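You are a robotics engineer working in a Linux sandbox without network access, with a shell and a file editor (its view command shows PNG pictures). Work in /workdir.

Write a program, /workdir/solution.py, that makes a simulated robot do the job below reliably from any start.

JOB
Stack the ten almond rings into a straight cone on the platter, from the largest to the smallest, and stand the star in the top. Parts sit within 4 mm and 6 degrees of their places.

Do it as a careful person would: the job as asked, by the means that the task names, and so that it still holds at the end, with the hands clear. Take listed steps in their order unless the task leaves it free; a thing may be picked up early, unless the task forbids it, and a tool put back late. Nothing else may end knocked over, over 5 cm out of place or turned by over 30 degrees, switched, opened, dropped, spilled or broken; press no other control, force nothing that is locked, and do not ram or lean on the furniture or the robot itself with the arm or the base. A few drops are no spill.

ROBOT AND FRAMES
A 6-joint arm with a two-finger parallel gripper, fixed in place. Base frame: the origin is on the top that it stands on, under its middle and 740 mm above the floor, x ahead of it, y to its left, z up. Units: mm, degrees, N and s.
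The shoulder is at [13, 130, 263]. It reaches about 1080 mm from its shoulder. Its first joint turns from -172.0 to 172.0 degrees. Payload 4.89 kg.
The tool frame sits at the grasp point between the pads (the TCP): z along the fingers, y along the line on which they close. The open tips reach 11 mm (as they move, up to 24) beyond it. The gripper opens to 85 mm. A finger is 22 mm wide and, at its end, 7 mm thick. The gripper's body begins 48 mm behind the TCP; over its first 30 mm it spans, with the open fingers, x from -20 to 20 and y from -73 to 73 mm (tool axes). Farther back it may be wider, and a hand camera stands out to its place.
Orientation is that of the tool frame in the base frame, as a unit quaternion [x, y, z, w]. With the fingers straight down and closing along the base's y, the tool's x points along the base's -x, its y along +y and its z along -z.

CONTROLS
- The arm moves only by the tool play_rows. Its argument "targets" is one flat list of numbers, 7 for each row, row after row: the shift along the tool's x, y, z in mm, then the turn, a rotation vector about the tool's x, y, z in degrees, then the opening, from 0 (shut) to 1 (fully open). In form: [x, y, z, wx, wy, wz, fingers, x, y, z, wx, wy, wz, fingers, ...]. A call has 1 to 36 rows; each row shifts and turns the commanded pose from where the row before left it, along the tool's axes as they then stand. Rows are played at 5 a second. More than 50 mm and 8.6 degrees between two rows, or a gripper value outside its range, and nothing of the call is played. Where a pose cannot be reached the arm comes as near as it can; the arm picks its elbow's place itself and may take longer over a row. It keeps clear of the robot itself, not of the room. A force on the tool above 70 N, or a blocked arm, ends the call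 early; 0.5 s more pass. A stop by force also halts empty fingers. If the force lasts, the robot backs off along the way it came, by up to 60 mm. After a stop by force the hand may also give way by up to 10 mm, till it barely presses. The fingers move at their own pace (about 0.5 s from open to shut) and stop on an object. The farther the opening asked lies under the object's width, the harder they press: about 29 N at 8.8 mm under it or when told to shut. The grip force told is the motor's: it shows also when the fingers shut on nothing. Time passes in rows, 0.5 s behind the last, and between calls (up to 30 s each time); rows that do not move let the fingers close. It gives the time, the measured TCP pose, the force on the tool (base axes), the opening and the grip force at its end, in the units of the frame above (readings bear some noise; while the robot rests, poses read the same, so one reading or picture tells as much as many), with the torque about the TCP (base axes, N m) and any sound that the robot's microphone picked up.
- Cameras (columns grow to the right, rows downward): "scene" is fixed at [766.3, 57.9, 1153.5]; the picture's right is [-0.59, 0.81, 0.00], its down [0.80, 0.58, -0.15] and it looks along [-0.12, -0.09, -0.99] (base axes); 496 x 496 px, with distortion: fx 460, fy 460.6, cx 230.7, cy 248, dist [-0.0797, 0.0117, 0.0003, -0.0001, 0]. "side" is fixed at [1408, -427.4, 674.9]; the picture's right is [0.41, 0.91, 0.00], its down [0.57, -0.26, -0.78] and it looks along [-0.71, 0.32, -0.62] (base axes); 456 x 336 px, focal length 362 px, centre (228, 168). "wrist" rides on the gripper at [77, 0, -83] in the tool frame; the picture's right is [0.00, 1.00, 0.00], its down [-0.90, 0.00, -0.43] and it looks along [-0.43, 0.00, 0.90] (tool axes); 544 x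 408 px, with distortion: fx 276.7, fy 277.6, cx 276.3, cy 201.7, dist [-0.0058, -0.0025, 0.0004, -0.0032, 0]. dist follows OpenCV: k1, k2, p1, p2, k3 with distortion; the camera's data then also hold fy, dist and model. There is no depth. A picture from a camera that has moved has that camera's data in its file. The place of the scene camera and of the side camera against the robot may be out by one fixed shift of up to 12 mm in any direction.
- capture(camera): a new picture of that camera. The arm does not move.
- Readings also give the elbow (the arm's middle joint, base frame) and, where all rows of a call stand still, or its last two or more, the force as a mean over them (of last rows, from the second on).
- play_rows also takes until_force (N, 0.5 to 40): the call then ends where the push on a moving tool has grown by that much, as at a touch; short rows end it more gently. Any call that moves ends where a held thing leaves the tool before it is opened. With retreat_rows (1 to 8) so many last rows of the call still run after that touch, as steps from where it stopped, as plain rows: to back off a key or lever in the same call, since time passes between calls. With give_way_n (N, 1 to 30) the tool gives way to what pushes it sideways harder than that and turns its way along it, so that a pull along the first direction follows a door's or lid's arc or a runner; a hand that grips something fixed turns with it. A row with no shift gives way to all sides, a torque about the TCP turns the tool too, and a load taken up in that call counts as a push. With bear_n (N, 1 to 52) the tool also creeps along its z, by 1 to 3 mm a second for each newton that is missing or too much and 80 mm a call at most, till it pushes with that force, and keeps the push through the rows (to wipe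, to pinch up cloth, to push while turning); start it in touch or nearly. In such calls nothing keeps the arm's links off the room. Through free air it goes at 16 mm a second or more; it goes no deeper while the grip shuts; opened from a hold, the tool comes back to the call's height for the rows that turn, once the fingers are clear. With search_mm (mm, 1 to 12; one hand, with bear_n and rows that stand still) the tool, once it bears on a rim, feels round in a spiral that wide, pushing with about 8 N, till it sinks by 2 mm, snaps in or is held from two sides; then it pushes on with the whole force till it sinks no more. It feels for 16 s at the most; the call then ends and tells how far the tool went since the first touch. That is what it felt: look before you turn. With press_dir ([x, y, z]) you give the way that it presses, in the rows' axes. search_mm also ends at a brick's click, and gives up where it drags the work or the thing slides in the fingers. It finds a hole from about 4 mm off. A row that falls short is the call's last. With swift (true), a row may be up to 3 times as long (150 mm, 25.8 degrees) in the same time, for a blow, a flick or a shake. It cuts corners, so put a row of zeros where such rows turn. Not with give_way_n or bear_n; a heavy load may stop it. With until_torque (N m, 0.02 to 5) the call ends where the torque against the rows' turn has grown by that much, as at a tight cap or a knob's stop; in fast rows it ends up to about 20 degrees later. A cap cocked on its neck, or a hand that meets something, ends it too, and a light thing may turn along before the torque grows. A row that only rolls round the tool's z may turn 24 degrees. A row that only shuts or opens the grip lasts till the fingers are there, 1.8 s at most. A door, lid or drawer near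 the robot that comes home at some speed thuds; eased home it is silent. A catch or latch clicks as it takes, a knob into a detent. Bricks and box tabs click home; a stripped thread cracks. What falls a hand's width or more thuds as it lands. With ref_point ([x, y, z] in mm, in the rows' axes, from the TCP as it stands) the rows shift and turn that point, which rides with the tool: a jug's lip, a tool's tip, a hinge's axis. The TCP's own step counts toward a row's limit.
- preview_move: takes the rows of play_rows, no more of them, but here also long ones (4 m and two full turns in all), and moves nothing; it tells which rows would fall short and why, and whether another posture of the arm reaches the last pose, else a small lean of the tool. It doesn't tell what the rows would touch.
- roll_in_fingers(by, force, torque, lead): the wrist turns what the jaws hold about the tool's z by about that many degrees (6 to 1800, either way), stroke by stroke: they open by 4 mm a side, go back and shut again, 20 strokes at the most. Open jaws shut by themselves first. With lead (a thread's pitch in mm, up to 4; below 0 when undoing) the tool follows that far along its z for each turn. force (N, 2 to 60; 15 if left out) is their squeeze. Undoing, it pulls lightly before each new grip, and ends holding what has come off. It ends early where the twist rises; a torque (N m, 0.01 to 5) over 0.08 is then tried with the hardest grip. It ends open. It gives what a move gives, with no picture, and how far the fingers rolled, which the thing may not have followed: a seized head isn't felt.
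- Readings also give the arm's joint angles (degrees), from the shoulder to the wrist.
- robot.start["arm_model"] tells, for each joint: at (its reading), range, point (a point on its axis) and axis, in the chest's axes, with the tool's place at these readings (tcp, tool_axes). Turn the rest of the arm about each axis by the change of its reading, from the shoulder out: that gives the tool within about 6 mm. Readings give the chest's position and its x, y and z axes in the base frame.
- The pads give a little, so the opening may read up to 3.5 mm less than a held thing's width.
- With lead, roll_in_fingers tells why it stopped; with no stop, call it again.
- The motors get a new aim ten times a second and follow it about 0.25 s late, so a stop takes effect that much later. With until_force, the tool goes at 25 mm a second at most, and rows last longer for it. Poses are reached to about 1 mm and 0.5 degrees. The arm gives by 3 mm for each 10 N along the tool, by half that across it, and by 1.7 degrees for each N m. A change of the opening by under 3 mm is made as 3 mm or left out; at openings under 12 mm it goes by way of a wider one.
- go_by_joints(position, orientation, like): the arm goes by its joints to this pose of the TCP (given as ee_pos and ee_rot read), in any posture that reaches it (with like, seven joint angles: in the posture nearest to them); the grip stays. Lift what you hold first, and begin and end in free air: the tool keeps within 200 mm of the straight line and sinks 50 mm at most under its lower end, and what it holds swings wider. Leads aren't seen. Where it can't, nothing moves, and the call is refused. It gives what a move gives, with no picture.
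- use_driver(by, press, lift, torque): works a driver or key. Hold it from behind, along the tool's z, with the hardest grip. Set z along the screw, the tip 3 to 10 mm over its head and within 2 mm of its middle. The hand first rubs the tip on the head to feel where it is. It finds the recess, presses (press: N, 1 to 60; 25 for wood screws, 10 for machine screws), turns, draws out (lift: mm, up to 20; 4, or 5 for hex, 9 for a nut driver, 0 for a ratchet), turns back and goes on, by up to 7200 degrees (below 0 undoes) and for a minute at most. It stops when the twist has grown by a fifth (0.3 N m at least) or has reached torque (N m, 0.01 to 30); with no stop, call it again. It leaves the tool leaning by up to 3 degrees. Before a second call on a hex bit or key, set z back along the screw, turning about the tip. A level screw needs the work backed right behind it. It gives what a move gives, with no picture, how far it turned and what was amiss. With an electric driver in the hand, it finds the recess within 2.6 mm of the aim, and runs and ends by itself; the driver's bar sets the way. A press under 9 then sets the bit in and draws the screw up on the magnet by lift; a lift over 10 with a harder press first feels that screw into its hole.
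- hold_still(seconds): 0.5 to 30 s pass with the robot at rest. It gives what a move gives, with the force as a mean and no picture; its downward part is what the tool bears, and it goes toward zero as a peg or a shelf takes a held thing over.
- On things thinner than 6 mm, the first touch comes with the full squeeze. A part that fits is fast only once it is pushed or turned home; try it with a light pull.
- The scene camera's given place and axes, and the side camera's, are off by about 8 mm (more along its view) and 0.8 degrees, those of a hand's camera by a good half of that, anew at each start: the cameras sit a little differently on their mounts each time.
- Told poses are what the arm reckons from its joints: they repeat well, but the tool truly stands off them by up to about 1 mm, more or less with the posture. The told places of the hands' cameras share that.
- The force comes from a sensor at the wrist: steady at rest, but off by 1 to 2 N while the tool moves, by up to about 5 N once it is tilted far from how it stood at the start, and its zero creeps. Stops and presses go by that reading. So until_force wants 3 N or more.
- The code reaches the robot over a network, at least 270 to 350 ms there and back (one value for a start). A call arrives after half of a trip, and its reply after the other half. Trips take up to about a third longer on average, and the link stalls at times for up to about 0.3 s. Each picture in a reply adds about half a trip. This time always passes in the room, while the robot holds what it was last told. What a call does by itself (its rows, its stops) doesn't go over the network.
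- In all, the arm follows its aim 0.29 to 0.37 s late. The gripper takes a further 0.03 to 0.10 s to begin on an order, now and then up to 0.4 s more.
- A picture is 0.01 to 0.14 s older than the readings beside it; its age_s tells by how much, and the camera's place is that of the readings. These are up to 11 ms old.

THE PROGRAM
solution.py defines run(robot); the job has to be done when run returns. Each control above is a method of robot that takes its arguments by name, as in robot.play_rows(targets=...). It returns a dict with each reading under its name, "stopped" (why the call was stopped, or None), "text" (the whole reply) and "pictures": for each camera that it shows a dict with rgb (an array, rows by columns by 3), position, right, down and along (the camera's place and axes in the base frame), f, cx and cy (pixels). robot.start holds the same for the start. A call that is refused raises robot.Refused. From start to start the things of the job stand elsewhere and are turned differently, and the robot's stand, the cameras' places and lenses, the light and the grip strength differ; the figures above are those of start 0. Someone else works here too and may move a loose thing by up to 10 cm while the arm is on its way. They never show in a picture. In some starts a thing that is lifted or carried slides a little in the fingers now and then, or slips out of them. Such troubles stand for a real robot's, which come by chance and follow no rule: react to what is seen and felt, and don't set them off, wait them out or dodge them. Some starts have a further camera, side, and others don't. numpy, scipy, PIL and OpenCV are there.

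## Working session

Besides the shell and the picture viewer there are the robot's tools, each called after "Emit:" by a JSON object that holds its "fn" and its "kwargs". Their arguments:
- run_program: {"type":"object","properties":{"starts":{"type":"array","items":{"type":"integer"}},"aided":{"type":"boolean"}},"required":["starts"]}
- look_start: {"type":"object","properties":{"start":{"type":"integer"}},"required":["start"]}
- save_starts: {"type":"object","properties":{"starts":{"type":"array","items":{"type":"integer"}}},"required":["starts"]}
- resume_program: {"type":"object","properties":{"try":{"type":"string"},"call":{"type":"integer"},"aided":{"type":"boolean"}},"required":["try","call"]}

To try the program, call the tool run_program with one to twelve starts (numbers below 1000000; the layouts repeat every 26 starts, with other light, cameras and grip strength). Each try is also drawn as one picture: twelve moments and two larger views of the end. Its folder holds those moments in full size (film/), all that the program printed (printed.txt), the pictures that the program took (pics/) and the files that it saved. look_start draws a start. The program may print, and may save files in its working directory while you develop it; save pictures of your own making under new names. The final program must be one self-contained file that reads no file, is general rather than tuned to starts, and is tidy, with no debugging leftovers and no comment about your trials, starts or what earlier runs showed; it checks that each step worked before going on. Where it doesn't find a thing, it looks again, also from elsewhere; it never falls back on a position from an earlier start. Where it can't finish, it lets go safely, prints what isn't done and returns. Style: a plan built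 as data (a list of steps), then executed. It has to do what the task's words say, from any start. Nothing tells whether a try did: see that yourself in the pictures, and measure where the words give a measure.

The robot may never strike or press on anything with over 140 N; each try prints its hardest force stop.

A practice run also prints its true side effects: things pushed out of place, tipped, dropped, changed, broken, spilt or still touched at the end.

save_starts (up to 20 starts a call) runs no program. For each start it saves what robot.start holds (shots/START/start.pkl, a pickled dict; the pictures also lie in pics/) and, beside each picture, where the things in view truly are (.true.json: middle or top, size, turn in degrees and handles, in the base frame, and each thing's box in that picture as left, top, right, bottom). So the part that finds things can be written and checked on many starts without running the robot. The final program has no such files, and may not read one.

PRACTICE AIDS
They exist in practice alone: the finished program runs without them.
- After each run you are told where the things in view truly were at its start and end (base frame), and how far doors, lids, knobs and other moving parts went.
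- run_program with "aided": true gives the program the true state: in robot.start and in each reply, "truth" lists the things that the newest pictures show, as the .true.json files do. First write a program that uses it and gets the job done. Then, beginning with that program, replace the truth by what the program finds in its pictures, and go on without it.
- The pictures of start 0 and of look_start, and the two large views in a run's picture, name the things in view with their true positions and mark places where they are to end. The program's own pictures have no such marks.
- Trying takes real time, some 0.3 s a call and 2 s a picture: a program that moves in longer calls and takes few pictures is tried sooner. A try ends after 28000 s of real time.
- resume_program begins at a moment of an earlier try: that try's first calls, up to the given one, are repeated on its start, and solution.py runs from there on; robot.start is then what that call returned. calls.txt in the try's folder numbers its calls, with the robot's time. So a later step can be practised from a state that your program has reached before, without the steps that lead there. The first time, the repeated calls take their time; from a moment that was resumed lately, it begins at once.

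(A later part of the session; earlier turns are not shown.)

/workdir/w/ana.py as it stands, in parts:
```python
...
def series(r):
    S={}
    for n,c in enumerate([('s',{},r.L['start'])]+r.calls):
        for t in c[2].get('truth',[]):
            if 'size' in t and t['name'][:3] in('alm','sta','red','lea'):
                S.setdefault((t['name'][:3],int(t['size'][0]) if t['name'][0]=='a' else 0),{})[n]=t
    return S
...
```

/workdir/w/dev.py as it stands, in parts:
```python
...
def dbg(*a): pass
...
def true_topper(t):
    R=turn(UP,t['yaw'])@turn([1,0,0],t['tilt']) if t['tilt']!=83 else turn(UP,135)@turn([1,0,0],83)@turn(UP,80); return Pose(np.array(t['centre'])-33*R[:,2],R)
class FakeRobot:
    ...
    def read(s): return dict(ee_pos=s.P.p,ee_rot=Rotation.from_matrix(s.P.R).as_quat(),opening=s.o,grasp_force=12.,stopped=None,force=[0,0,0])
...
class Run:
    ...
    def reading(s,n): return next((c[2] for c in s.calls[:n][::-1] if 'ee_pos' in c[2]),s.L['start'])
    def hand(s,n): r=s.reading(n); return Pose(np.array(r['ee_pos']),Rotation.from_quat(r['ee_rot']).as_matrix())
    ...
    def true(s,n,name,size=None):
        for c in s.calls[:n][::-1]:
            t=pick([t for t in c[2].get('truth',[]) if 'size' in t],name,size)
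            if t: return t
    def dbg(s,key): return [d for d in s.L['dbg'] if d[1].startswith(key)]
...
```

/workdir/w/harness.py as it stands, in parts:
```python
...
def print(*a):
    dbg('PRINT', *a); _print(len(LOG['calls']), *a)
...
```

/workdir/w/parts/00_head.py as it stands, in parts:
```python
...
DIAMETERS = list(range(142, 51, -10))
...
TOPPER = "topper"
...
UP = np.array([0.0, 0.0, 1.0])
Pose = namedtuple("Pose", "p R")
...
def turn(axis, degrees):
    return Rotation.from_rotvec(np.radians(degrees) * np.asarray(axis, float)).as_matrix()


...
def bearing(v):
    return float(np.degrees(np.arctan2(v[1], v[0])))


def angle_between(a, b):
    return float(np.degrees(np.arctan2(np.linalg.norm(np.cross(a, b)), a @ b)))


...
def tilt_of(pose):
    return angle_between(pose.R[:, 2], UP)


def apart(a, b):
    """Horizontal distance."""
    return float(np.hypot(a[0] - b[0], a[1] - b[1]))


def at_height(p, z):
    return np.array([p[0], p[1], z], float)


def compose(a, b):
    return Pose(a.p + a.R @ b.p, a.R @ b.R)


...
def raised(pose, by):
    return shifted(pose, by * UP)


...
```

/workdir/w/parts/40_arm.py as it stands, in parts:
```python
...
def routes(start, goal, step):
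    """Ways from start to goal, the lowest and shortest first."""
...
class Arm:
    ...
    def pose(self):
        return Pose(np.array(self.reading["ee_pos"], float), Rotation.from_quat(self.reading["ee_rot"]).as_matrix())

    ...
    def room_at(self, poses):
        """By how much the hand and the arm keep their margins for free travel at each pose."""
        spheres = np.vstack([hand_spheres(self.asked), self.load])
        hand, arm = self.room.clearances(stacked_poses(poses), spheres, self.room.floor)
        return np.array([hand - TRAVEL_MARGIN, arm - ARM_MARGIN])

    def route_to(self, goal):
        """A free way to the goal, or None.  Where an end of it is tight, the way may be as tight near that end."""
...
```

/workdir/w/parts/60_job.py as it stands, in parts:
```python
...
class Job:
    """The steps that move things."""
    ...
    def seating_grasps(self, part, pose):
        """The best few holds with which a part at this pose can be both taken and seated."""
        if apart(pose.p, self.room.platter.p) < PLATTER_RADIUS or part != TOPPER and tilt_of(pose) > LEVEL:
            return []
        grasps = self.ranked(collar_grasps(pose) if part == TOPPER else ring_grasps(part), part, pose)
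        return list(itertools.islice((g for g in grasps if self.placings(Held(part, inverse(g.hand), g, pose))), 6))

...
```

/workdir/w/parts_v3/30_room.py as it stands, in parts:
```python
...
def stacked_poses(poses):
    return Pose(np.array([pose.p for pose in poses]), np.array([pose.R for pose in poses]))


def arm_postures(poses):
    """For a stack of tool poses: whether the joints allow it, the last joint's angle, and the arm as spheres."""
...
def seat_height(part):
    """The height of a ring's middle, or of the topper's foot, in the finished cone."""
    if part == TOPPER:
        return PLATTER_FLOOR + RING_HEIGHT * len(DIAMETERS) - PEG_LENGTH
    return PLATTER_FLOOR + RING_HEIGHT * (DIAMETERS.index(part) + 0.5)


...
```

Emit:
{"fn": "run_program", "kwargs": {"starts": [65,66,67,68,69,70], "aided": true}}

```text
start 65: the program ran to its end; ended at 597 s after 312 calls; force stops 0; side effects: none; picture: runs/017_start65/film.png
truly, at the start (base frame, mm): red rimmed platter middle [549.0, -62.0, 7.0], turned 135.0 degrees; almond ring middle [760.0, -336.0, 10.0], turned 135.0 degrees; almond ring middle [263.0, 177.0, 10.0], turned 166.0 degrees; almond ring middle [483.0, 158.0, 10.0], turned -157.0 degrees; almond ring middle [642.0, -232.0, 10.0], turned -114.0 degrees; almond ring middle [355.0, 25.0, 10.0], turned 118.0 degrees; almond ring middle [824.0, -78.0, 10.0], turned -46.0 degrees; almond ring middle [386.0, 253.0, 10.0], turned -9.0 degrees; almond ring middle [915.0, -267.0, 10.0], turned 72.0 degrees; almond ring middle [760.0, -336.0, 10.0], turned 71.0 degrees; almond ring middle [263.0, 177.0, 10.0], turned 102.0 degrees; star topper middle [393.0, 336.0, 37.0], turned 129.0 degrees; leaflet middle [315.0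, -202.0, 133.0], turned 137.0 degrees
truly, at the end (base frame, mm): red rimmed platter middle [549.0, -62.0, 7.0], turned 135.0 degrees; almond ring middle [549.0, -62.0, 14.0], turned 150.0 degrees; almond ring middle [549.0, -63.0, 27.0], turned 47.0 degrees; almond ring middle [550.0, -62.0, 40.0], turned 172.0 degrees; almond ring middle [549.0, -61.0, 53.0], turned -100.0 degrees; almond ring middle [550.0, -62.0, 66.0], turned 118.0 degrees; almond ring middle [550.0, -62.0, 79.0], turned -62.0 degrees; almond ring middle [549.0, -64.0, 92.0], turned -54.0 degrees; almond ring middle [549.0, -62.0, 105.0], turned 74.0 degrees; almond ring middle [549.0, -63.0, 118.0], turned 87.0 degrees; almond ring middle [549.0, -61.0, 131.0], turned 91.0 degrees; star topper middle [549.0, -60.0, 159.0], turned 75.0 degrees; leaflet middle [315.0, -202.0, 133.0], turned 137.0 degrees; lined cookie sheet middle [367.0, 168.0, 7.0], turned 129.0 degrees
233 stack the 52 mm ring: it has been moved
312 The cone is stacked and the star stands in its top.

start 66: the program ran to its end; ended at 609 s after 313 calls; force stops 0; side effects: none; picture: runs/017_start66/film.png
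truly, at the start (base frame, mm): red rimmed platter middle [506.0, -32.0, 7.0], turned 135.0 degrees; almond ring middle [725.0, -301.0, 10.0], turned 135.0 degrees; almond ring middle [235.0, 189.0, 10.0], turned 172.0 degrees; almond ring middle [456.0, 194.0, 10.0], turned -151.0 degrees; almond ring middle [607.0, -197.0, 10.0], turned -114.0 degrees; almond ring middle [343.0, 74.0, 10.0], turned -77.0 degrees; almond ring middle [715.0, -97.0, 10.0], turned 37.0 degrees; almond ring middle [349.0, 278.0, 10.0], turned -3.0 degrees; almond ring middle [874.0, -140.0, 10.0], turned -34.0 degrees; almond ring middle [851.0, -252.0, 10.0], turned 134.0 degrees; almond ring middle [235.0, 189.0, 10.0], turned 108.0 degrees; star topper middle [346.0, 426.0, 33.0], turned -130.0 degrees; lined cookie sheet middle [339.0, 191.0, 7.0], turned 135.0 degrees
truly, at the end (base frame, mm): red rimmed platter middle [506.0, -32.0, 7.0], turned 135.0 degrees; almond ring middle [507.0, -31.0, 14.0], turned 147.0 degrees; almond ring middle [506.0, -32.0, 27.0], turned 142.0 degrees; almond ring middle [505.0, -31.0, 40.0], turned 149.0 degrees; almond ring middle [507.0, -31.0, 53.0], turned -99.0 degrees; almond ring middle [506.0, -32.0, 66.0], turned -92.0 degrees; almond ring middle [506.0, -32.0, 79.0], turned 22.0 degrees; almond ring middle [507.0, -32.0, 92.0], turned -48.0 degrees; almond ring middle [506.0, -32.0, 105.0], turned -19.0 degrees; almond ring middle [507.0, -32.0, 118.0], turned 149.0 degrees; almond ring middle [505.0, -31.0, 131.0], turned 64.0 degrees; star topper middle [505.0, -31.0, 159.0], turned -164.0 degrees; leaflet middle [325.0, -208.0, 133.0], turned 140.0 degrees; lined cookie sheet middle [339.0, 191.0, 7.0], turned 135.0 degrees
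49 stack the 142 mm ring: it has swung in the fingers
313 The cone is stacked and the star stands in its top.

start 67: the program ran to its end; ended at 566 s after 286 calls; force stops 0; side effects: none; picture: runs/017_start67/film.png
truly, at the start (base frame, mm): red rimmed platter middle [540.0, -121.0, 7.0], turned 137.0 degrees; almond ring middle [795.0, -371.0, 10.0], turned 135.0 degrees; almond ring middle [290.0, 127.0, 10.0], turned 172.0 degrees; almond ring middle [510.0, 131.0, 10.0], turned -151.0 degrees; almond ring middle [677.0, -267.0, 10.0], turned -114.0 degrees; almond ring middle [396.0, 12.0, 10.0], turned -77.0 degrees; almond ring middle [788.0, -161.0, 10.0], turned -163.0 degrees; almond ring middle [403.0, 215.0, 10.0], turned -3.0 degrees; almond ring middle [952.0, -222.0, 10.0], turned -173.0 degrees; almond ring middle [795.0, -371.0, 10.0], turned 71.0 degrees; almond ring middle [290.0, 127.0, 10.0], turned 108.0 degrees; star topper middle [438.0, 338.0, 33.0], turned 109.0 degrees; leaflet middle [397.0, -299.0, 133.0], turned 141.0 degrees; sweet bun middle [107.0, -612.0, 286.0]; chocolate cookie middle [131.0, -618.0, 119.0], turned 129.0 degrees; cherry cookie middle [63.0, -559.0, 119.0], turned 147.0 degrees
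truly, at the end (base frame, mm): red rimmed platter middle [540.0, -121.0, 7.0], turned 137.0 degrees; almond ring middle [541.0, -122.0, 14.0], turned 151.0 degrees; almond ring middle [540.0, -122.0, 27.0], turned -158.0 degrees; almond ring middle [541.0, -121.0, 40.0], turned 179.0 degrees; almond ring middle [542.0, -121.0, 53.0], turned -113.0 degrees; almond ring middle [541.0, -121.0, 66.0], turned -93.0 degrees; almond ring middle [541.0, -122.0, 79.0], turned -163.0 degrees; almond ring middle [541.0, -122.0, 92.0], turned -48.0 degrees; almond ring middle [540.0, -122.0, 105.0], turned 156.0 degrees; almond ring middle [541.0, -121.0, 118.0], turned 71.0 degrees; almond ring middle [541.0, -121.0, 131.0], turned 108.0 degrees; star topper middle [541.0, -120.0, 159.0], turned 45.0 degrees; leaflet middle [397.0, -299.0, 133.0], turned 141.0 degrees; lined cookie sheet middle [394.0, 128.0, 7.0], turned 135.0 degrees
286 The cone is stacked and the star stands in its top.

start 68: the program ran to its end; ended at 727 s after 368 calls; force stops 0; side effects: none; picture: runs/017_start68/film.png
truly, at the start (base frame, mm): red rimmed platter middle [561.0, -123.0, 7.0], turned 136.0 degrees; almond ring middle [760.0, -407.0, 10.0], turned 135.0 degrees; almond ring middle [268.0, 98.0, 10.0], turned 168.0 degrees; almond ring middle [488.0, 87.0, 10.0], turned -155.0 degrees; almond ring middle [642.0, -303.0, 10.0], turned -114.0 degrees; almond ring middle [366.0, -25.0, 10.0], turned -81.0 degrees; almond ring middle [810.0, -144.0, 10.0], turned 101.0 degrees; almond ring middle [387.0, 178.0, 10.0], turned -7.0 degrees; almond ring middle [957.0, -281.0, 10.0], turned 17.0 degrees; almond ring middle [760.0, -407.0, 10.0], turned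 71.0 degrees; almond ring middle [268.0, 98.0, 10.0], turned 104.0 degrees; star topper middle [334.0, 277.0, 33.0], turned 72.0 degrees; leaflet middle [354.0, -345.0, 133.0], turned 146.0 degrees; sweet bun middle [72.0, -648.0, 286.0]; sweet bun middle [-28.0, -569.0, 284.0]
truly, at the end (base frame, mm): red rimmed platter middle [561.0, -123.0, 7.0], turned 136.0 degrees; almond ring middle [561.0, -123.0, 14.0], turned 150.0 degrees; almond ring middle [562.0, -124.0, 27.0], turned 93.0 degrees; almond ring middle [561.0, -123.0, 40.0], turned 159.0 degrees; almond ring middle [562.0, -122.0, 53.0], turned -98.0 degrees; almond ring middle [562.0, -123.0, 66.0], turned -80.0 degrees; almond ring middle [561.0, -123.0, 79.0], turned 85.0 degrees; almond ring middle [561.0, -125.0, 92.0], turned -51.0 degrees; almond ring middle [957.0, -281.0, 10.0], turned 17.0 degrees; almond ring middle [760.0, -407.0, 10.0], turned 71.0 degrees; almond ring middle [268.0, 98.0, 10.0], turned 104.0 degrees; star topper middle [334.0, 277.0, 33.0], turned 72.0 degrees; leaflet middle [354.0, -345.0, 133.0], turned 146.0 degrees
42 stack the 142 mm ring: stopped in row 5: the held thing left the tool; the commanded pose is now the measured one
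211 stack the 72 mm ring: no free way for the arm
233 stack the 72 mm ring: no free way for the arm
255 stack the 72 mm ring: no free way for the arm
277 stack the 72 mm ring: no free way for the arm
299 stack the 72 mm ring: no free way for the arm
321 stack the 72 mm ring: no free way for the arm
343 stack the 72 mm ring: no free way for the arm
365 stack the 72 mm ring: no free way for the arm
368 Not done: stack the 72 mm ring; stack the 62 mm ring; stack the 52 mm ring; check that the cone is straight; stand the star in the top; check that the cone is straight; take the hand clear

start 69: the program ran to its end; ended at 1196 s after 566 calls; force stops 0; side effects: none; picture: runs/017_start69/film.png
truly, at the start (base frame, mm): red rimmed platter middle [647.0, -32.0, 7.0], turned 135.0 degrees; almond ring middle [872.0, -294.0, 10.0], turned 132.0 degrees; almond ring middle [379.0, 212.0, 10.0], turned 165.0 degrees; almond ring middle [599.0, 191.0, 10.0], turned -158.0 degrees; almond ring middle [785.0, -153.0, 10.0], turned 144.0 degrees; almond ring middle [472.0, 85.0, 10.0], turned -84.0 degrees; almond ring middle [936.0, -78.0, 10.0], turned 116.0 degrees; almond ring middle [502.0, 287.0, 10.0], turned -10.0 degrees; almond ring middle [1070.0, -208.0, 10.0], turned 152.0 degrees; almond ring middle [872.0, -294.0, 10.0], turned 68.0 degrees; almond ring middle [379.0, 212.0, 10.0], turned 101.0 degrees; star topper middle [514.0, 402.0, 37.0], turned -18.0 degrees; leaflet middle [416.0, -174.0, 133.0], turned 138.0 degrees; lined cookie sheet middle [483.0, 202.0, 7.0], turned 128.0 degrees
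truly, at the end (base frame, mm): red rimmed platter middle [647.0, -32.0, 7.0], turned 135.0 degrees; almond ring middle [648.0, -31.0, 14.0], turned 147.0 degrees; almond ring middle [648.0, -32.0, 27.0], turned -165.0 degrees; almond ring middle [649.0, -32.0, 40.0], turned 173.0 degrees; almond ring middle [649.0, -32.0, 53.0], turned 145.0 degrees; almond ring middle [650.0, -33.0, 66.0], turned -114.0 degrees; almond ring middle [650.0, -33.0, 79.0], turned 133.0 degrees; almond ring middle [651.0, -34.0, 92.0], turned -51.0 degrees; almond ring middle [651.0, -32.0, 105.0], turned 135.0 degrees; almond ring middle [872.0, -294.0, 10.0], turned 68.0 degrees; almond ring middle [379.0, 212.0, 10.0], turned 101.0 degrees; star topper middle [514.0, 402.0, 37.0], turned -18.0 degrees; leaflet middle [416.0, -174.0, 133.0], turned 138.0 degrees; lined cookie sheet middle [483.0, 202.0, 7.0], turned 128.0 degrees
238 stack the 72 mm ring: it has swung in the fingers
281 stack the 72 mm ring: it has swung in the fingers
401 stack the 72 mm ring: it will not stay in the middle
443 stack the 72 mm ring: it is not to be found
473 stack the 72 mm ring: it is not to be found
503 stack the 72 mm ring: it is not to be found
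533 stack the 72 mm ring: it is not to be found
563 stack the 72 mm ring: it is not to be found
566 Not done: stack the 72 mm ring; stack the 62 mm ring; stack the 52 mm ring; check that the cone is straight; stand the star in the top; check that the cone is straight; take the hand clear

start 70: the program ran to its end; ended at 553 s after 290 calls; force stops 0; side effects: none; picture: runs/017_start70/film.png
truly, at the start (base frame, mm): red rimmed platter middle [498.0, -27.0, 7.0], turned 138.0 degrees; almond ring middle [727.0, -298.0, 10.0], turned 133.0 degrees; almond ring middle [226.0, 193.0, 10.0], turned 173.0 degrees; almond ring middle [485.0, 227.0, 10.0], turned 122.0 degrees; almond ring middle [613.0, -190.0, 10.0], turned -116.0 degrees; almond ring middle [336.0, 81.0, 10.0], turned -76.0 degrees; almond ring middle [912.0, -237.0, 10.0], turned -154.0 degrees; almond ring middle [337.0, 284.0, 10.0], turned -2.0 degrees; almond ring middle [847.0, -127.0, 10.0], turned -17.0 degrees; almond ring middle [727.0, -298.0, 10.0], turned 69.0 degrees; almond ring middle [226.0, 193.0, 10.0], turned 109.0 degrees; star topper middle [333.0, 367.0, 37.0], turned 136.0 degrees; lined cookie sheet middle [330.0, 197.0, 7.0], turned 136.0 degrees
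truly, at the end (base frame, mm): red rimmed platter middle [498.0, -27.0, 7.0], turned 138.0 degrees; almond ring middle [499.0, -27.0, 14.0], turned 149.0 degrees; almond ring middle [499.0, -28.0, 27.0], turned 53.0 degrees; almond ring middle [499.0, -26.0, 40.0], turned 78.0 degrees; almond ring middle [498.0, -27.0, 53.0], turned -102.0 degrees; almond ring middle [499.0, -26.0, 66.0], turned -136.0 degrees; almond ring middle [500.0, -26.0, 79.0], turned -139.0 degrees; almond ring middle [498.0, -26.0, 92.0], turned -18.0 degrees; almond ring middle [498.0, -26.0, 105.0], turned -18.0 degrees; almond ring middle [499.0, -27.0, 118.0], turned 84.0 degrees; almond ring middle [500.0, -26.0, 131.0], turned 64.0 degrees; star topper middle [500.0, -27.0, 159.0], turned 75.0 degrees; leaflet middle [338.0, -226.0, 133.0], turned 133.0 degrees
truly, parts that move: brown carton left bottom flap turns from 90 (shut) to 0 (open) degrees: 0 at the start, 0 to 0 on the way, 0 at the end; brown carton left wall turns from 90 (shut) to 0 (open) degrees: 2 at the start, 2 to 2 on the way, 2 at the end; brown carton left top flap turns from 90 (shut) to 0 (open) degrees: 0 at the start, 0 to 0 on the way, 0 at the end
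290 The cone is stacked and the star stands in its top.
```

```bash
cd /workdir/runs; awk '$1>=196 && $1<=235' 017_start68/dbg.txt | cut -c1-260; echo; awk '$1>=205 && $1<=445' 017_start69/dbg.txt | grep -v " low \| plat " | cut -c1-200; echo;  awk '$1>=225 && $1<=250' 017_start65/dbg.txt | grep "hover\|meas\|askew"; awk '$1>=35 && $1<=60' 017_start66/dbg.txt | grep "inhand\|grip\|askew"
```

```text
196 plat <[561.1 -122.8 -0.14] t0.0 s0.76 v0.83>
198 low [0.60 -0.43 2.7] [-1.1 0.70 1.1] row's line, as far along as the tool got
198 down 0.2 [-1.1 0.70 1.1] [561.7 -123.3 92.7] t0.4
202 plat <[560.9 -122.9 -0.14] t0.0 s1.00 v0.92>
202 check <[560.7 -125.0 92.5] t0.0 s1.00 v1.00> 2.1
208 cone <[561.0 -122.8 0.04] t0.0 s0.67 v1.00> <[560.2 -123.6 13.8] t0.0 s0.85 v1.00> <[562.4 -123.8 27.8] t0.0 s0.72 v1.00> <[561.0 -123.4 40.3] t0.0 s0.89 v1.00> <[561.6 -121.6 53.3] t0.0 s0.94 v1.00> <[562.0 -123.1 66.3] t0.0 s0.90 v1.00> <[560.6 -122.4 79
210 meas 72 <[957.2 -281.1 11.3] t0.4 s0.92 v1.00>
211 PRINT stack the 72 mm ring: no free way for the arm
222 askew <[957.9 -280.7 9.5] t1.4 s0.89 v0.94> <[957.3 -280.8 10.4] t0.7 s0.85 v1.00>
222 meas 72 <[957.3 -280.8 10.4] t0.7 s0.85 v1.00>
228 cone <[561.0 -122.8 -0.03] t0.0 s0.68 v1.00> <[560.1 -123.7 13.9] t0.0 s0.80 v1.00> <[562.2 -123.9 27.8] t0.0 s0.81 v1.00> <[560.8 -123.5 40.2] t0.0 s0.86 v1.00> <[561.5 -121.6 53.3] t0.0 s0.95 v1.00> <[561.8 -123.3 66.2] t0.0 s0.89 v1.00> <[560.6 -122.6 7
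230 plat <[560.9 -122.6 -0.14] t0.0 s1.00 v1.00>
230 check <[560.3 -125.1 92.5] t0.0 s1.00 v1.00> 2.6
232 meas 72 <[957.0 -281.0 11.0] t0.3 s0.92 v1.00>
233 PRINT stack the 72 mm ring: no free way for the arm

206 down 2.3 [0.30 0.00 0.70] [647.5 -31.5 94.8] t0.4
210 check <[645.4 -32.6 92.5] t0.0 s1.00 v1.00> 1.5
216 cone <[646.4 -31.6 0.72] t0.0 s0.69 v1.00> <[646.1 -32.1 14.6] t0.0 s0.72 v1.00> <[646.6 -32.1 27.9] t0.0 s0.88 v1.00> <[647.5 -32.0 41.0] t0.0 s0.94 v1.00> <[647.3 -31.6 54.1] t0.0 s0.96 v1.00> <
218 meas 72 <[1071.4 -206.8 10.0] t0.5 s0.84 v1.00>
221 hover <[1069.9 -207.9 11.5] t0.8 s0.81 v1.00> <[1069.9 -207.9 11.5] t0.8 s0.83 v1.00>
221 grasp [1068.7 -207.7 26.3] 34 72
224 grip 4.5 68.8 1.1
226 grip 8.1 67.2 6.5
228 grip 10.7 66.0 12.1
231 inhand [767.7 -81.0 153.7] t0.2 <[773.7 -83.2 154.7] t1.5 s0.46 v0.87>
231 aside [1071.1 -208.3 10.5] t0.0 [1069.6 -207.9 25.9] t145.1
238 PRINT stack the 72 mm ring: it has swung in the fingers
249 askew <[1073.6 -209.5 10.4] t1.9 s0.75 v0.85> <[1072.4 -209.3 11.7] t1.1 s0.72 v1.00>
249 meas 72 <[1072.4 -209.3 11.7] t1.1 s0.72 v1.00>
255 cone <[646.6 -31.6 0.87] t0.0 s0.69 v1.00> <[646.4 -32.1 14.8] t0.0 s0.82 v1.00> <[647.0 -32.2 28.1] t0.0 s0.90 v1.00> <[647.9 -31.9 41.2] t0.0 s0.95 v1.00> <[647.4 -31.6 54.2] t0.0 s0.97 v1.00> <
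257 check <[645.6 -32.6 92.5] t0.0 s1.00 v1.00> 1.5
259 meas 72 <[1073.5 -210.1 10.2] t0.6 s0.86 v1.00>
262 hover <[1072.7 -209.5 11.2] t0.8 s0.81 v1.00> <[1072.7 -209.5 11.2] t0.8 s0.83 v1.00>
262 grasp [1071.5 -209.3 26.0] 34 72
265 grip 6.1 68.0 2.9
267 grip 9.7 66.4 10.0
269 grip 12.5 65.7 12.0
271 grip 14.5 65.3 18.0
274 inhand [768.3 -82.4 152.7] t0.3 <[773.4 -84.8 152.0] t0.6 s0.45 v0.88>
274 aside [1071.1 -208.3 10.5] t0.0 [1069.1 -207.7 27.0] t145.2
281 PRINT stack the 72 mm ring: it has swung in the fingers
292 askew <[1076.1 -208.5 9.9] t1.6 s0.76 v0.86> <[1074.4 -208.1 11.6] t1.0 s0.74 v1.00>
292 meas 72 <[1074.4 -208.1 11.6] t1.0 s0.74 v1.00>
298 cone <[646.6 -31.8 1.0] t0.0 s0.69 v1.00> <[646.4 -32.3 14.9] t0.0 s0.78 v1.00> <[646.9 -32.3 28.2] t0.0 s0.86 v1.00> <[647.8 -32.1 41.3] t0.0 s0.95 v1.00> <[647.3 -31.7 54.4] t0.0 s0.97 v1.00> <[
300 check <[645.5 -32.5 92.5] t0.0 s1.00 v1.00> 1.4
302 meas 72 <[1075.1 -208.8 10.7] t0.6 s0.86 v1.00>
305 hover <[1074.4 -208.1 11.5] t0.9 s0.84 v1.00> <[1074.4 -208.1 11.5] t0.9 s0.85 v1.00>
305 grasp [1073.2 -207.9 26.3] 34 72
308 grip 6.1 68.0 3.5
310 grip 9.7 66.0 10.1
312 grip 12.5 66.0 11.9
314 grip 14.5 65.3 18.5
317 inhand [767.9 -81.7 153.0] t0.4 <[773.4 -84.7 152.2] t0.4 s0.46 v0.89>
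324 down 0.5 [0.40 0.40 1.0] [646.7 -31.3 106.0] t0.1
328 check <[650.0 -33.5 105.5] t0.0 s1.00 v1.00> 3.4
330 grasp [648.8 -32.8 120.3] 35 72
333 grip 6.1 68.0 3.5
335 grip 9.7 66.0 9.4
337 grip 12.7 65.7 14.6
340 inhand [768.4 -81.6 153.4] t0.0 <[773.3 -83.4 157.1] t1.5 s0.44 v0.87>
347 down -2.5 [0.40 0.70 1.7] [647.0 -31.4 103.4] t0.1
351 check <[648.8 -33.2 105.5] t0.0 s1.00 v1.00> 2.6
353 grasp [647.6 -32.5 120.3] 35 72
356 grip 6.1 68.0 3.4
358 grip 9.7 66.0 10.3
360 grip 12.4 65.7 11.8
362 grip 14.5 65.3 18.4
365 inhand [768.2 -80.7 153.4] t0.1 <[775.0 -83.2 152.7] t0.6 s0.41 v0.87>
372 down -0.2 [0.30 1.2 0.30] [647.3 -32.3 105.3] t0.2
376 check <[649.3 -34.3 105.5] t0.0 s1.00 v1.00> 3.4
378 grasp [648.1 -33.6 120.3] 35 72
381 grip 6.1 68.0 3.1
383 grip 9.7 66.4 10.4
385 grip 12.3 65.7 12.0
387 grip 14.3 65.3 18.1
390 inhand [767.0 -82.7 153.3] t0.1 <[772.8 -85.2 152.7] t0.9 s0.43 v0.88>
397 down -0.3 [0.60 1.2 0.90] [648.4 -31.2 105.2] t0.1
401 check <[650.1 -33.0 105.5] t0.0 s1.00 v1.00> 3.3
401 PRINT stack the 72 mm ring: it will not stay in the middle
412 askew <[638.6 -26.7 32.8] t80.5 s0.84 v0.06> <[638.3 -27.5 31.9] t80.0 s0.25 v1.00>
412 meas 72 <[638.6 -26.7 32.8] t80.5 s0.84 v0.06>
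443 askew <[635.7 -33.8 33.4] t79.9 s0.86 v0.06> <[637.0 -34.7 31.7] t80.0 s0.23 v1.00>
443 meas 72 <[635.7 -33.8 33.4] t79.9 s0.86 v0.06>
443 PRINT stack the 72 mm ring: it is not to be found

230 meas 52 <[263.4 177.0 11.4] t0.7 s0.90 v1.00>
233 hover <[263.4 177.1 11.9] t1.0 s0.00 v0.00> <[263.4 177.1 11.9] t1.0 s0.45 v1.00>
242 askew <[319.0 102.0 8.9] t2.6 s0.83 v0.89> <[318.9 102.9 11.2] t2.4 s0.89 v0.97>
242 meas 52 <[318.9 102.9 11.2] t2.4 s0.89 v0.97>
37 grip 2.3 14.4 5.1
39 grip 4.1 14.1 10.9
42 inhand [609.7 -160.1 62.9] t0.3 <[608.3 -159.8 62.8] t0.9 s0.58 v0.49>
60 askew <[723.3 -299.2 9.9] t0.6 s0.90 v0.95> <[722.8 -299.5 10.8] t0.1 s0.92 v1.00>
```

```bash
cd /workdir/w; cat > ana2.py <<'E'
exec(open('/workdir/w/ana.py').read().split('def moves')[0])
def partof(r,n):
    m=[x for x in r.dbg('meas') if x[0]<=n][-1][1].split()[1]; return m if m=='topper' else int(m)
def tr(r,n,p): return r.true(n,'star') if p=='topper' else r.true(n,'alm',p)
def sup(s): return s.split(' s')[-1].split()[0]
def inhand(r):
    out=[]
    for d in r.dbg('inhand'):
        p=partof(r,d[0]); t=tr(r,d[0],p); E=Pose(*d[2][1]); F=Pose(*d[2][2]); c=lambda P:P.p+33*P.R[:,2]*(p=='topper')
        e,f=t['centre']-c(E),t['centre']-c(F); g=[x for x in r.dbg('grasp') if x[0]<d[0]][-1][1].split()
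        out.append('%s%s%s e%.0f f%.0f t%d/%.0f s%s'%(str(p)[:3],'w' if g[-1]=='15.0' else 'a',g[-2],np.linalg.norm(e),np.linalg.norm(f),t['tilt'],tilt_of(F),sup(d[1])[1:]))
    return out
def cones(r):
    for d in r.dbg('cone'):
        band=d[2][1][0]; pl=np.array(r.true(d[0],'red')['centre']); ss=re.findall(r' s(\d\.\d\d)',d[1])
        es=[((P[0]-band)-(np.array(r.true(d[0],'alm',D)['centre'])-pl))[:2] for D,P in zip(DIAMETERS,d[2][2:])]
        print('   cone',d[0],'band s'+ss[0],'min s'+min(ss[1:]),'err',' '.join('%.1f'%np.linalg.norm(e) for e in es),'maxoff %.1f'%max(apart(P[0],band) for P in d[2][2:]))
import re
if __name__=='__main__':
  for d in sorted(sum([glob.glob('/workdir/runs/%s_start*'%a) for a in sys.argv[2:]],[])):
    r=Run(d); print(d[-12:])
    if 'i' in sys.argv[1]: print('  ',' | '.join(inhand(r)))
    if 'c' in sys.argv[1]: 
        r.dbg0=r.dbg; L=r.dbg('cone'); L=[x for k,x in enumerate(L) if k==0 or len(x[2])>len(L[k-1][2]) or k==len(L)-1]; r.dbg=lambda k:L if k=='cone' else r.dbg0(k); cones(r)
    if 'k' in sys.argv[1]: print('   miss',' '.join(x[1].split()[-1] for x in r.dbg('check')),'| hover',' '.join(x[1].split(' s')[1][1:4] for x in r.dbg('hover')),'| plat',min(x[1].split(' s')[1] for x in r.dbg('plat')))
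    if 's' in sys.argv[1]:
        for x in r.dbg('crown'): t=r.true(x[0],'star'); F=Pose(*x[2][2]); print('   ',x[1],'true',t['centre'],t['tilt'],'fit',F.p+33*F.R[:,2],[y[1].split()[1] for y in r.dbg('down')][-1])
E
python3 ana2.py icks 017
```

```text
/017_start65
   142w0 e1 f2 t1/1 s.69 | 132w1 e1 f1 t1/2 s.81 | 122w1 e0 f2 t0/1 s.85 | 112w0 e1 f1 t0/1 s.76 | 102w1 e1 f2 t0/2 s.87 | 92w0 e1 f1 t1/1 s.75 | 82w1 e1 f2 t1/1 s.87 | 72a1 e0 f1 t1/1 s.79 | 62a0 e1 f0 t0/1 s.82 | 52a4 e1 f2 t1/2 s.90 | topa0 e0 f1 t0/0 s.88
   cone 119 band s0.71 min s0.89 err 1.4 0.6 1.1 0.6 maxoff 1.4
   cone 184 band s0.70 min s0.78 err 1.3 0.4 0.8 0.9 0.5 0.5 0.8 maxoff 1.7
   cone 248 band s0.72 min s0.81 err 1.5 0.5 1.0 1.0 1.0 0.9 0.8 1.3 0.9 maxoff 1.9
   cone 277 band s0.73 min s0.78 err 1.4 0.4 1.0 0.9 0.9 0.7 0.5 1.0 0.5 0.6 maxoff 1.9
   cone 310 band s0.71 min s0.76 err 1.4 0.2 1.0 0.9 0.7 0.6 0.5 1.0 0.5 0.7 maxoff 2.0
   miss 0.0 1.2 0.4 1.3 0.1 0.4 1.6 1.1 1.1 1.0 1.2 | hover .88 .86 .86 .83 .88 .88 .88 .85 .90 .00 .88 .98 | plat 0.72 v0.72>
    crown [549.3 -61.0 126.0] t0.0 <[549.0 -60.6 126.1] t0.4 s0.95 v1.00> true [549.0, -60.0, 159.0] 0 fit [549.24 -60.72 159.07] -0.5
/017_start66
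   142w0 e2 f0 t0/1 s.58 | 142w0 e1 f2 t1/0 s.76 | 132w0 e0 f1 t1/1 s.71 | 122w0 e1 f2 t0/0 s.71 | 112w0 e1 f2 t0/1 s.82 | 102w0 e0 f1 t1/1 s.79 | 92w1 e1 f2 t1/1 s.71 | 82w0 e2 f2 t1/1 s.82 | 72a1 e2 f1 t1/1 s.81 | 62a0 e1 f1 t0/1 s.79 | 52a9 e1 f2 t1/1 s.73 | topa0 e1 f1 t1/1 s.88
   cone 146 band s0.70 min s0.85 err 1.3 0.8 0.7 0.8 maxoff 1.1
   cone 209 band s0.70 min s0.78 err 1.2 0.9 0.8 0.9 0.4 0.3 0.4 maxoff 1.0
   cone 278 band s0.72 min s0.73 err 1.2 1.4 0.8 1.0 0.3 0.3 0.7 0.3 0.2 0.9 maxoff 2.2
   cone 311 band s0.70 min s0.69 err 1.2 1.4 0.7 0.8 0.5 0.7 0.2 0.3 0.5 0.6 maxoff 1.6
   miss 1.6 0.7 1.0 0.6 0.3 0.3 0.7 0.8 0.7 0.4 | hover .88 .86 .90 .89 .89 .89 .89 .87 .88 .87 .81 .98 | plat 0.71 v0.78>
    crown [505.3 -31.0 126.0] t0.0 <[504.9 -30.7 126.2] t0.0 s0.97 v1.00> true [505.0, -31.0, 159.0] 0 fit [504.94 -30.64 159.23] 0.1
/017_start67
   142w0 e1 f2 t0/2 s.80 | 132w0 e1 f2 t0/0 s.70 | 122w1 e1 f1 t0/0 s.68 | 112w0 e1 f1 t0/1 s.79 | 102w1 e1 f2 t1/1 s.87 | 92w1 e1 f1 t0/1 s.76 | 82w0 e1 f2 t0/2 s.81 | 72a5 e1 f3 t1/2 s.79 | 62a4 e0 f2 t1/0 s.85 | 52a9 e1 f2 t1/1 s.89 | topa0 e1 f1 t2/1 s.79
   cone 115 band s0.71 min s0.86 err 1.1 0.7 0.5 1.1 maxoff 1.6
   cone 180 band s0.69 min s0.84 err 1.0 0.4 0.3 0.9 0.4 0.1 0.8 maxoff 1.8
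   cone 251 band s0.72 min s0.78 err 1.1 0.3 0.5 0.4 0.6 0.2 0.2 0.9 0.8 1.5 maxoff 1.7
   cone 284 band s0.71 min s0.78 err 1.1 0.2 0.2 0.4 0.5 0.2 0.2 0.4 0.8 0.9 maxoff 1.8
   miss 0.9 0.9 1.5 1.6 0.6 1.4 1.6 1.3 1.1 0.8 | hover .89 .88 .88 .89 .87 .88 .86 .88 .88 .88 .91 | plat 0.70 v0.59>
    crown [540.2 -120.4 126.0] t0.0 <[540.9 -120.5 125.9] t0.3 s0.95 v1.00> true [541.0, -120.0, 159.0] 0 fit [ 540.75 -120.39  158.85] -0.3
/017_start68
   142w1 e1 f2 t1/1 s.72 | 132w5 e0 f1 t0/1 s.68 | 122w0 e0 f1 t0/1 s.75 | 112w0 e0 f2 t0/1 s.82 | 102w0 e1 f1 t1/1 s.85 | 92w1 e1 f2 t1/2 s.73 | 82w0 e2 f0 t0/1 s.83
   cone 143 band s0.69 min s0.82 err 1.2 0.2 0.4 0.6 maxoff 1.5
   cone 208 band s0.67 min s0.72 err 1.2 0.4 0.6 0.5 0.3 0.6 0.4 maxoff 2.1
   cone 360 band s0.69 min s0.75 err 1.2 0.5 0.5 0.4 0.2 0.7 0.2 maxoff 2.0
   miss 0.2 1.9 0.5 1.2 0.7 1.0 2.1 2.6 2.6 2.6 2.6 2.6 2.5 2.6 | hover .87 .87 .87 .86 .85 .88 .88 .87 | plat 0.69 v0.74>
/017_start69
   142w1 e4 f2 t3/2 s.69 | 132w0 e1 f2 t1/1 s.63 | 122w0 e2 f1 t0/1 s.65 | 112w1 e1 f3 t1/1 s.80 | 102w0 e1 f2 t0/1 s.80 | 92w1 e2 f2 t1/2 s.71 | 82w1 e1 f3 t1/2 s.78 | 82w0 e2 f2 t0/1 s.77 | 72a34 e3 f4 t2/1 s.46 | 72a34 e3 f3 t1/1 s.45 | 72a34 e4 f3 t1/0 s.46 | 72a35 e5 f2 t2/1 s.44 | 72a35 e2 f5 t0/1 s.41 | 72a35 e2 f4 t0/1 s.43
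   cone 123 band s0.69 min s0.85 err 2.1 0.8 0.9 1.2 maxoff 1.2
   cone 216 band s0.69 min s0.72 err 2.0 1.0 1.0 1.0 1.1 1.1 0.3 maxoff 1.9
   cone 298 band s0.69 min s0.78 err 1.9 0.9 0.9 1.0 1.1 1.0 0.2 maxoff 1.6
   miss 0.9 0.7 1.7 0.9 1.0 2.1 2.8 1.5 1.5 1.4 3.4 2.6 3.4 3.3 | hover .88 .86 .86 .90 .90 .87 .86 .81 .81 .84 | plat 0.48 v0.64>
/017_start70
   142w0 e2 f1 t0/1 s.80 | 132w0 e1 f1 t1/1 s.64 | 122w1 e1 f0 t1/0 s.76 | 112w0 e2 f2 t0/0 s.83 | 102w0 e1 f2 t0/1 s.80 | 92w5 e1 f2 t0/1 s.82 | 82w1 e1 f1 t1/1 s.66 | 72a0 e1 f1 t0/0 s.78 | 62a1 e0 f0 t2/2 s.82 | 52a11 e3 f1 t1/2 s.71 | topa0 e1 f2 t1/2 s.00
   cone 119 band s0.70 min s0.79 err 1.8 0.5 1.5 1.0 maxoff 1.5
   cone 186 band s0.69 min s0.78 err 2.1 1.5 1.8 0.9 1.1 1.1 0.6 maxoff 1.8
   cone 255 band s0.73 min s0.71 err 2.1 1.1 1.4 0.9 1.2 1.4 0.4 0.9 1.9 1.8 maxoff 1.7
   cone 288 band s0.70 min s0.69 err 2.0 1.4 1.5 1.2 1.5 1.3 0.6 0.7 1.7 1.5 maxoff 1.7
   miss 1.1 1.2 0.3 1.2 0.3 0.8 0.5 0.3 0.7 1.0 | hover .84 .89 .86 .86 .88 .83 .84 .91 .87 .78 .00 | plat 0.69 v0.76>
    crown [499.0 -26.0 126.0] t0.0 <[499.5 -26.5 125.4] t0.2 s0.90 v1.00> true [500.0, -27.0, 159.0] 0 fit [499.53 -26.39 158.42] -0.4
```

```bash
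cd /workdir/w; cat > st.py <<'E'
exec(open('/workdir/w/ana.py').read().split('def moves')[0])
def job_at(r,n):
    S=series(r); st={}
    for k,s in S.items():
        ns=[m for m in s if m<=n] or [min(s)]; st[k]=s[max(ns)]
    rb=FakeRobot(); rb.P=r.hand(n); rb.o=r.reading(n)['opening']; rb.start=rb.read(); job=Job(rb); room=job.room
    L=st[('lea',0)]; room.floor=32.; room.platter=r.platter; room.card=Pose(at_height(L['centre'],0),turn(UP,L['yaw'])); job.arm.mount=r.mount
    for D in DIAMETERS:
        c=np.array(st[('alm',D)]['centre'])+0.5*UP; room.parts[D]=Pose(c,np.eye(3))
        job.survey.homes[D]=np.array(S[('alm',D)][min(S[('alm',D)])]['centre'])
        if apart(c,room.platter.p)<8 and abs(c[2]-seat_height(D))<2: job.stacked.append(D)
    room.parts[TOPPER]=true_topper(st[('sta',0)])
    return job
E
cat > t29.py <<'E'
exec(open('st.py').read())
r=Run('68'); job=job_at(r,210); arm=job.arm; P=job.room.parts[72]
print('now',arm.pose.p,bearing(arm.pose.R[:,1])-90,arm_postures(stacked_poses([arm.pose]))[1],arm.room_at([arm.pose]).T, r.reading(210).get('joint angles'))
for g in job.seating_grasps(72,P):
    arm.asked=g.opening; h=raised(compose(P,g.hand),48)
    print(g.width,round(g.cost,1),h.p,round(bearing(h.R[:,1])-90),round(angle_between(h.R[:,2],-UP)),arm_postures(stacked_poses([h]))[1],arm.room_at([h]).T,arm.route_to(h) is not None)
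rt=next(routes(arm.pose,h,45)); print(arm.room_at(rt)); print(arm_postures(stacked_poses(rt))[:2])
E
python3 t29.py
```

```text
now [ 924.7 -322.3  158.4] -128.7491076744046 [96.07] [[ 85.59 140.32]] [-32.9, 71.6, 0.0, 19.6, 92.6, 74.3, 96.0]
72 1.2 [ 956.25 -280.25   70.66] -45 5 [19.8] [[ 11.6  149.95]] False
72 1.2 [ 956.08 -280.47   70.66] -30 5 [4.5] [[ 11.6  157.18]] False
72 1.2 [ 955.97 -280.72   70.66] -15 5 [-10.81] [[ 11.6  155.86]] False
72 2.5 [ 956.41 -278.8    71.43] -75 10 [51.11] [[ 11.55 161.68]] False
72 2.5 [ 955.86 -279.03   71.43] -60 10 [35.6] [[ 11.55 178.73]] False
72 1.2 [ 955.94 -281.     70.66] 0 5 [-26.11] [[ 11.6  152.08]] False
[[ 97.48  92.77  88.07  83.37  78.68  73.99  69.31  64.63  59.96  55.3   50.64  45.98  41.33  36.68  31.89  26.81  21.73  16.66  11.6   11.6 ]
 [140.32   -inf   -inf   -inf   -inf   -inf   -inf   -inf   -inf   -inf   -inf   -inf   -inf   -inf   -inf   -inf   -inf   -inf 152.08 152.08]]
(array([ True, False, False, False, False, False, False, False, False, False, False, False, False, False, False, False, False, False,  True,  True]), array([ 96.07,  89.13,  82.32,  75.62,  69.  ,  62.44,  55.92,  49.4 ,  42.86,  36.28,  29.64,  22.93,  16.14,   9.27,   2.32,  -4.7 , -11.78, -18.92, -26.11, -26.11]))
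```

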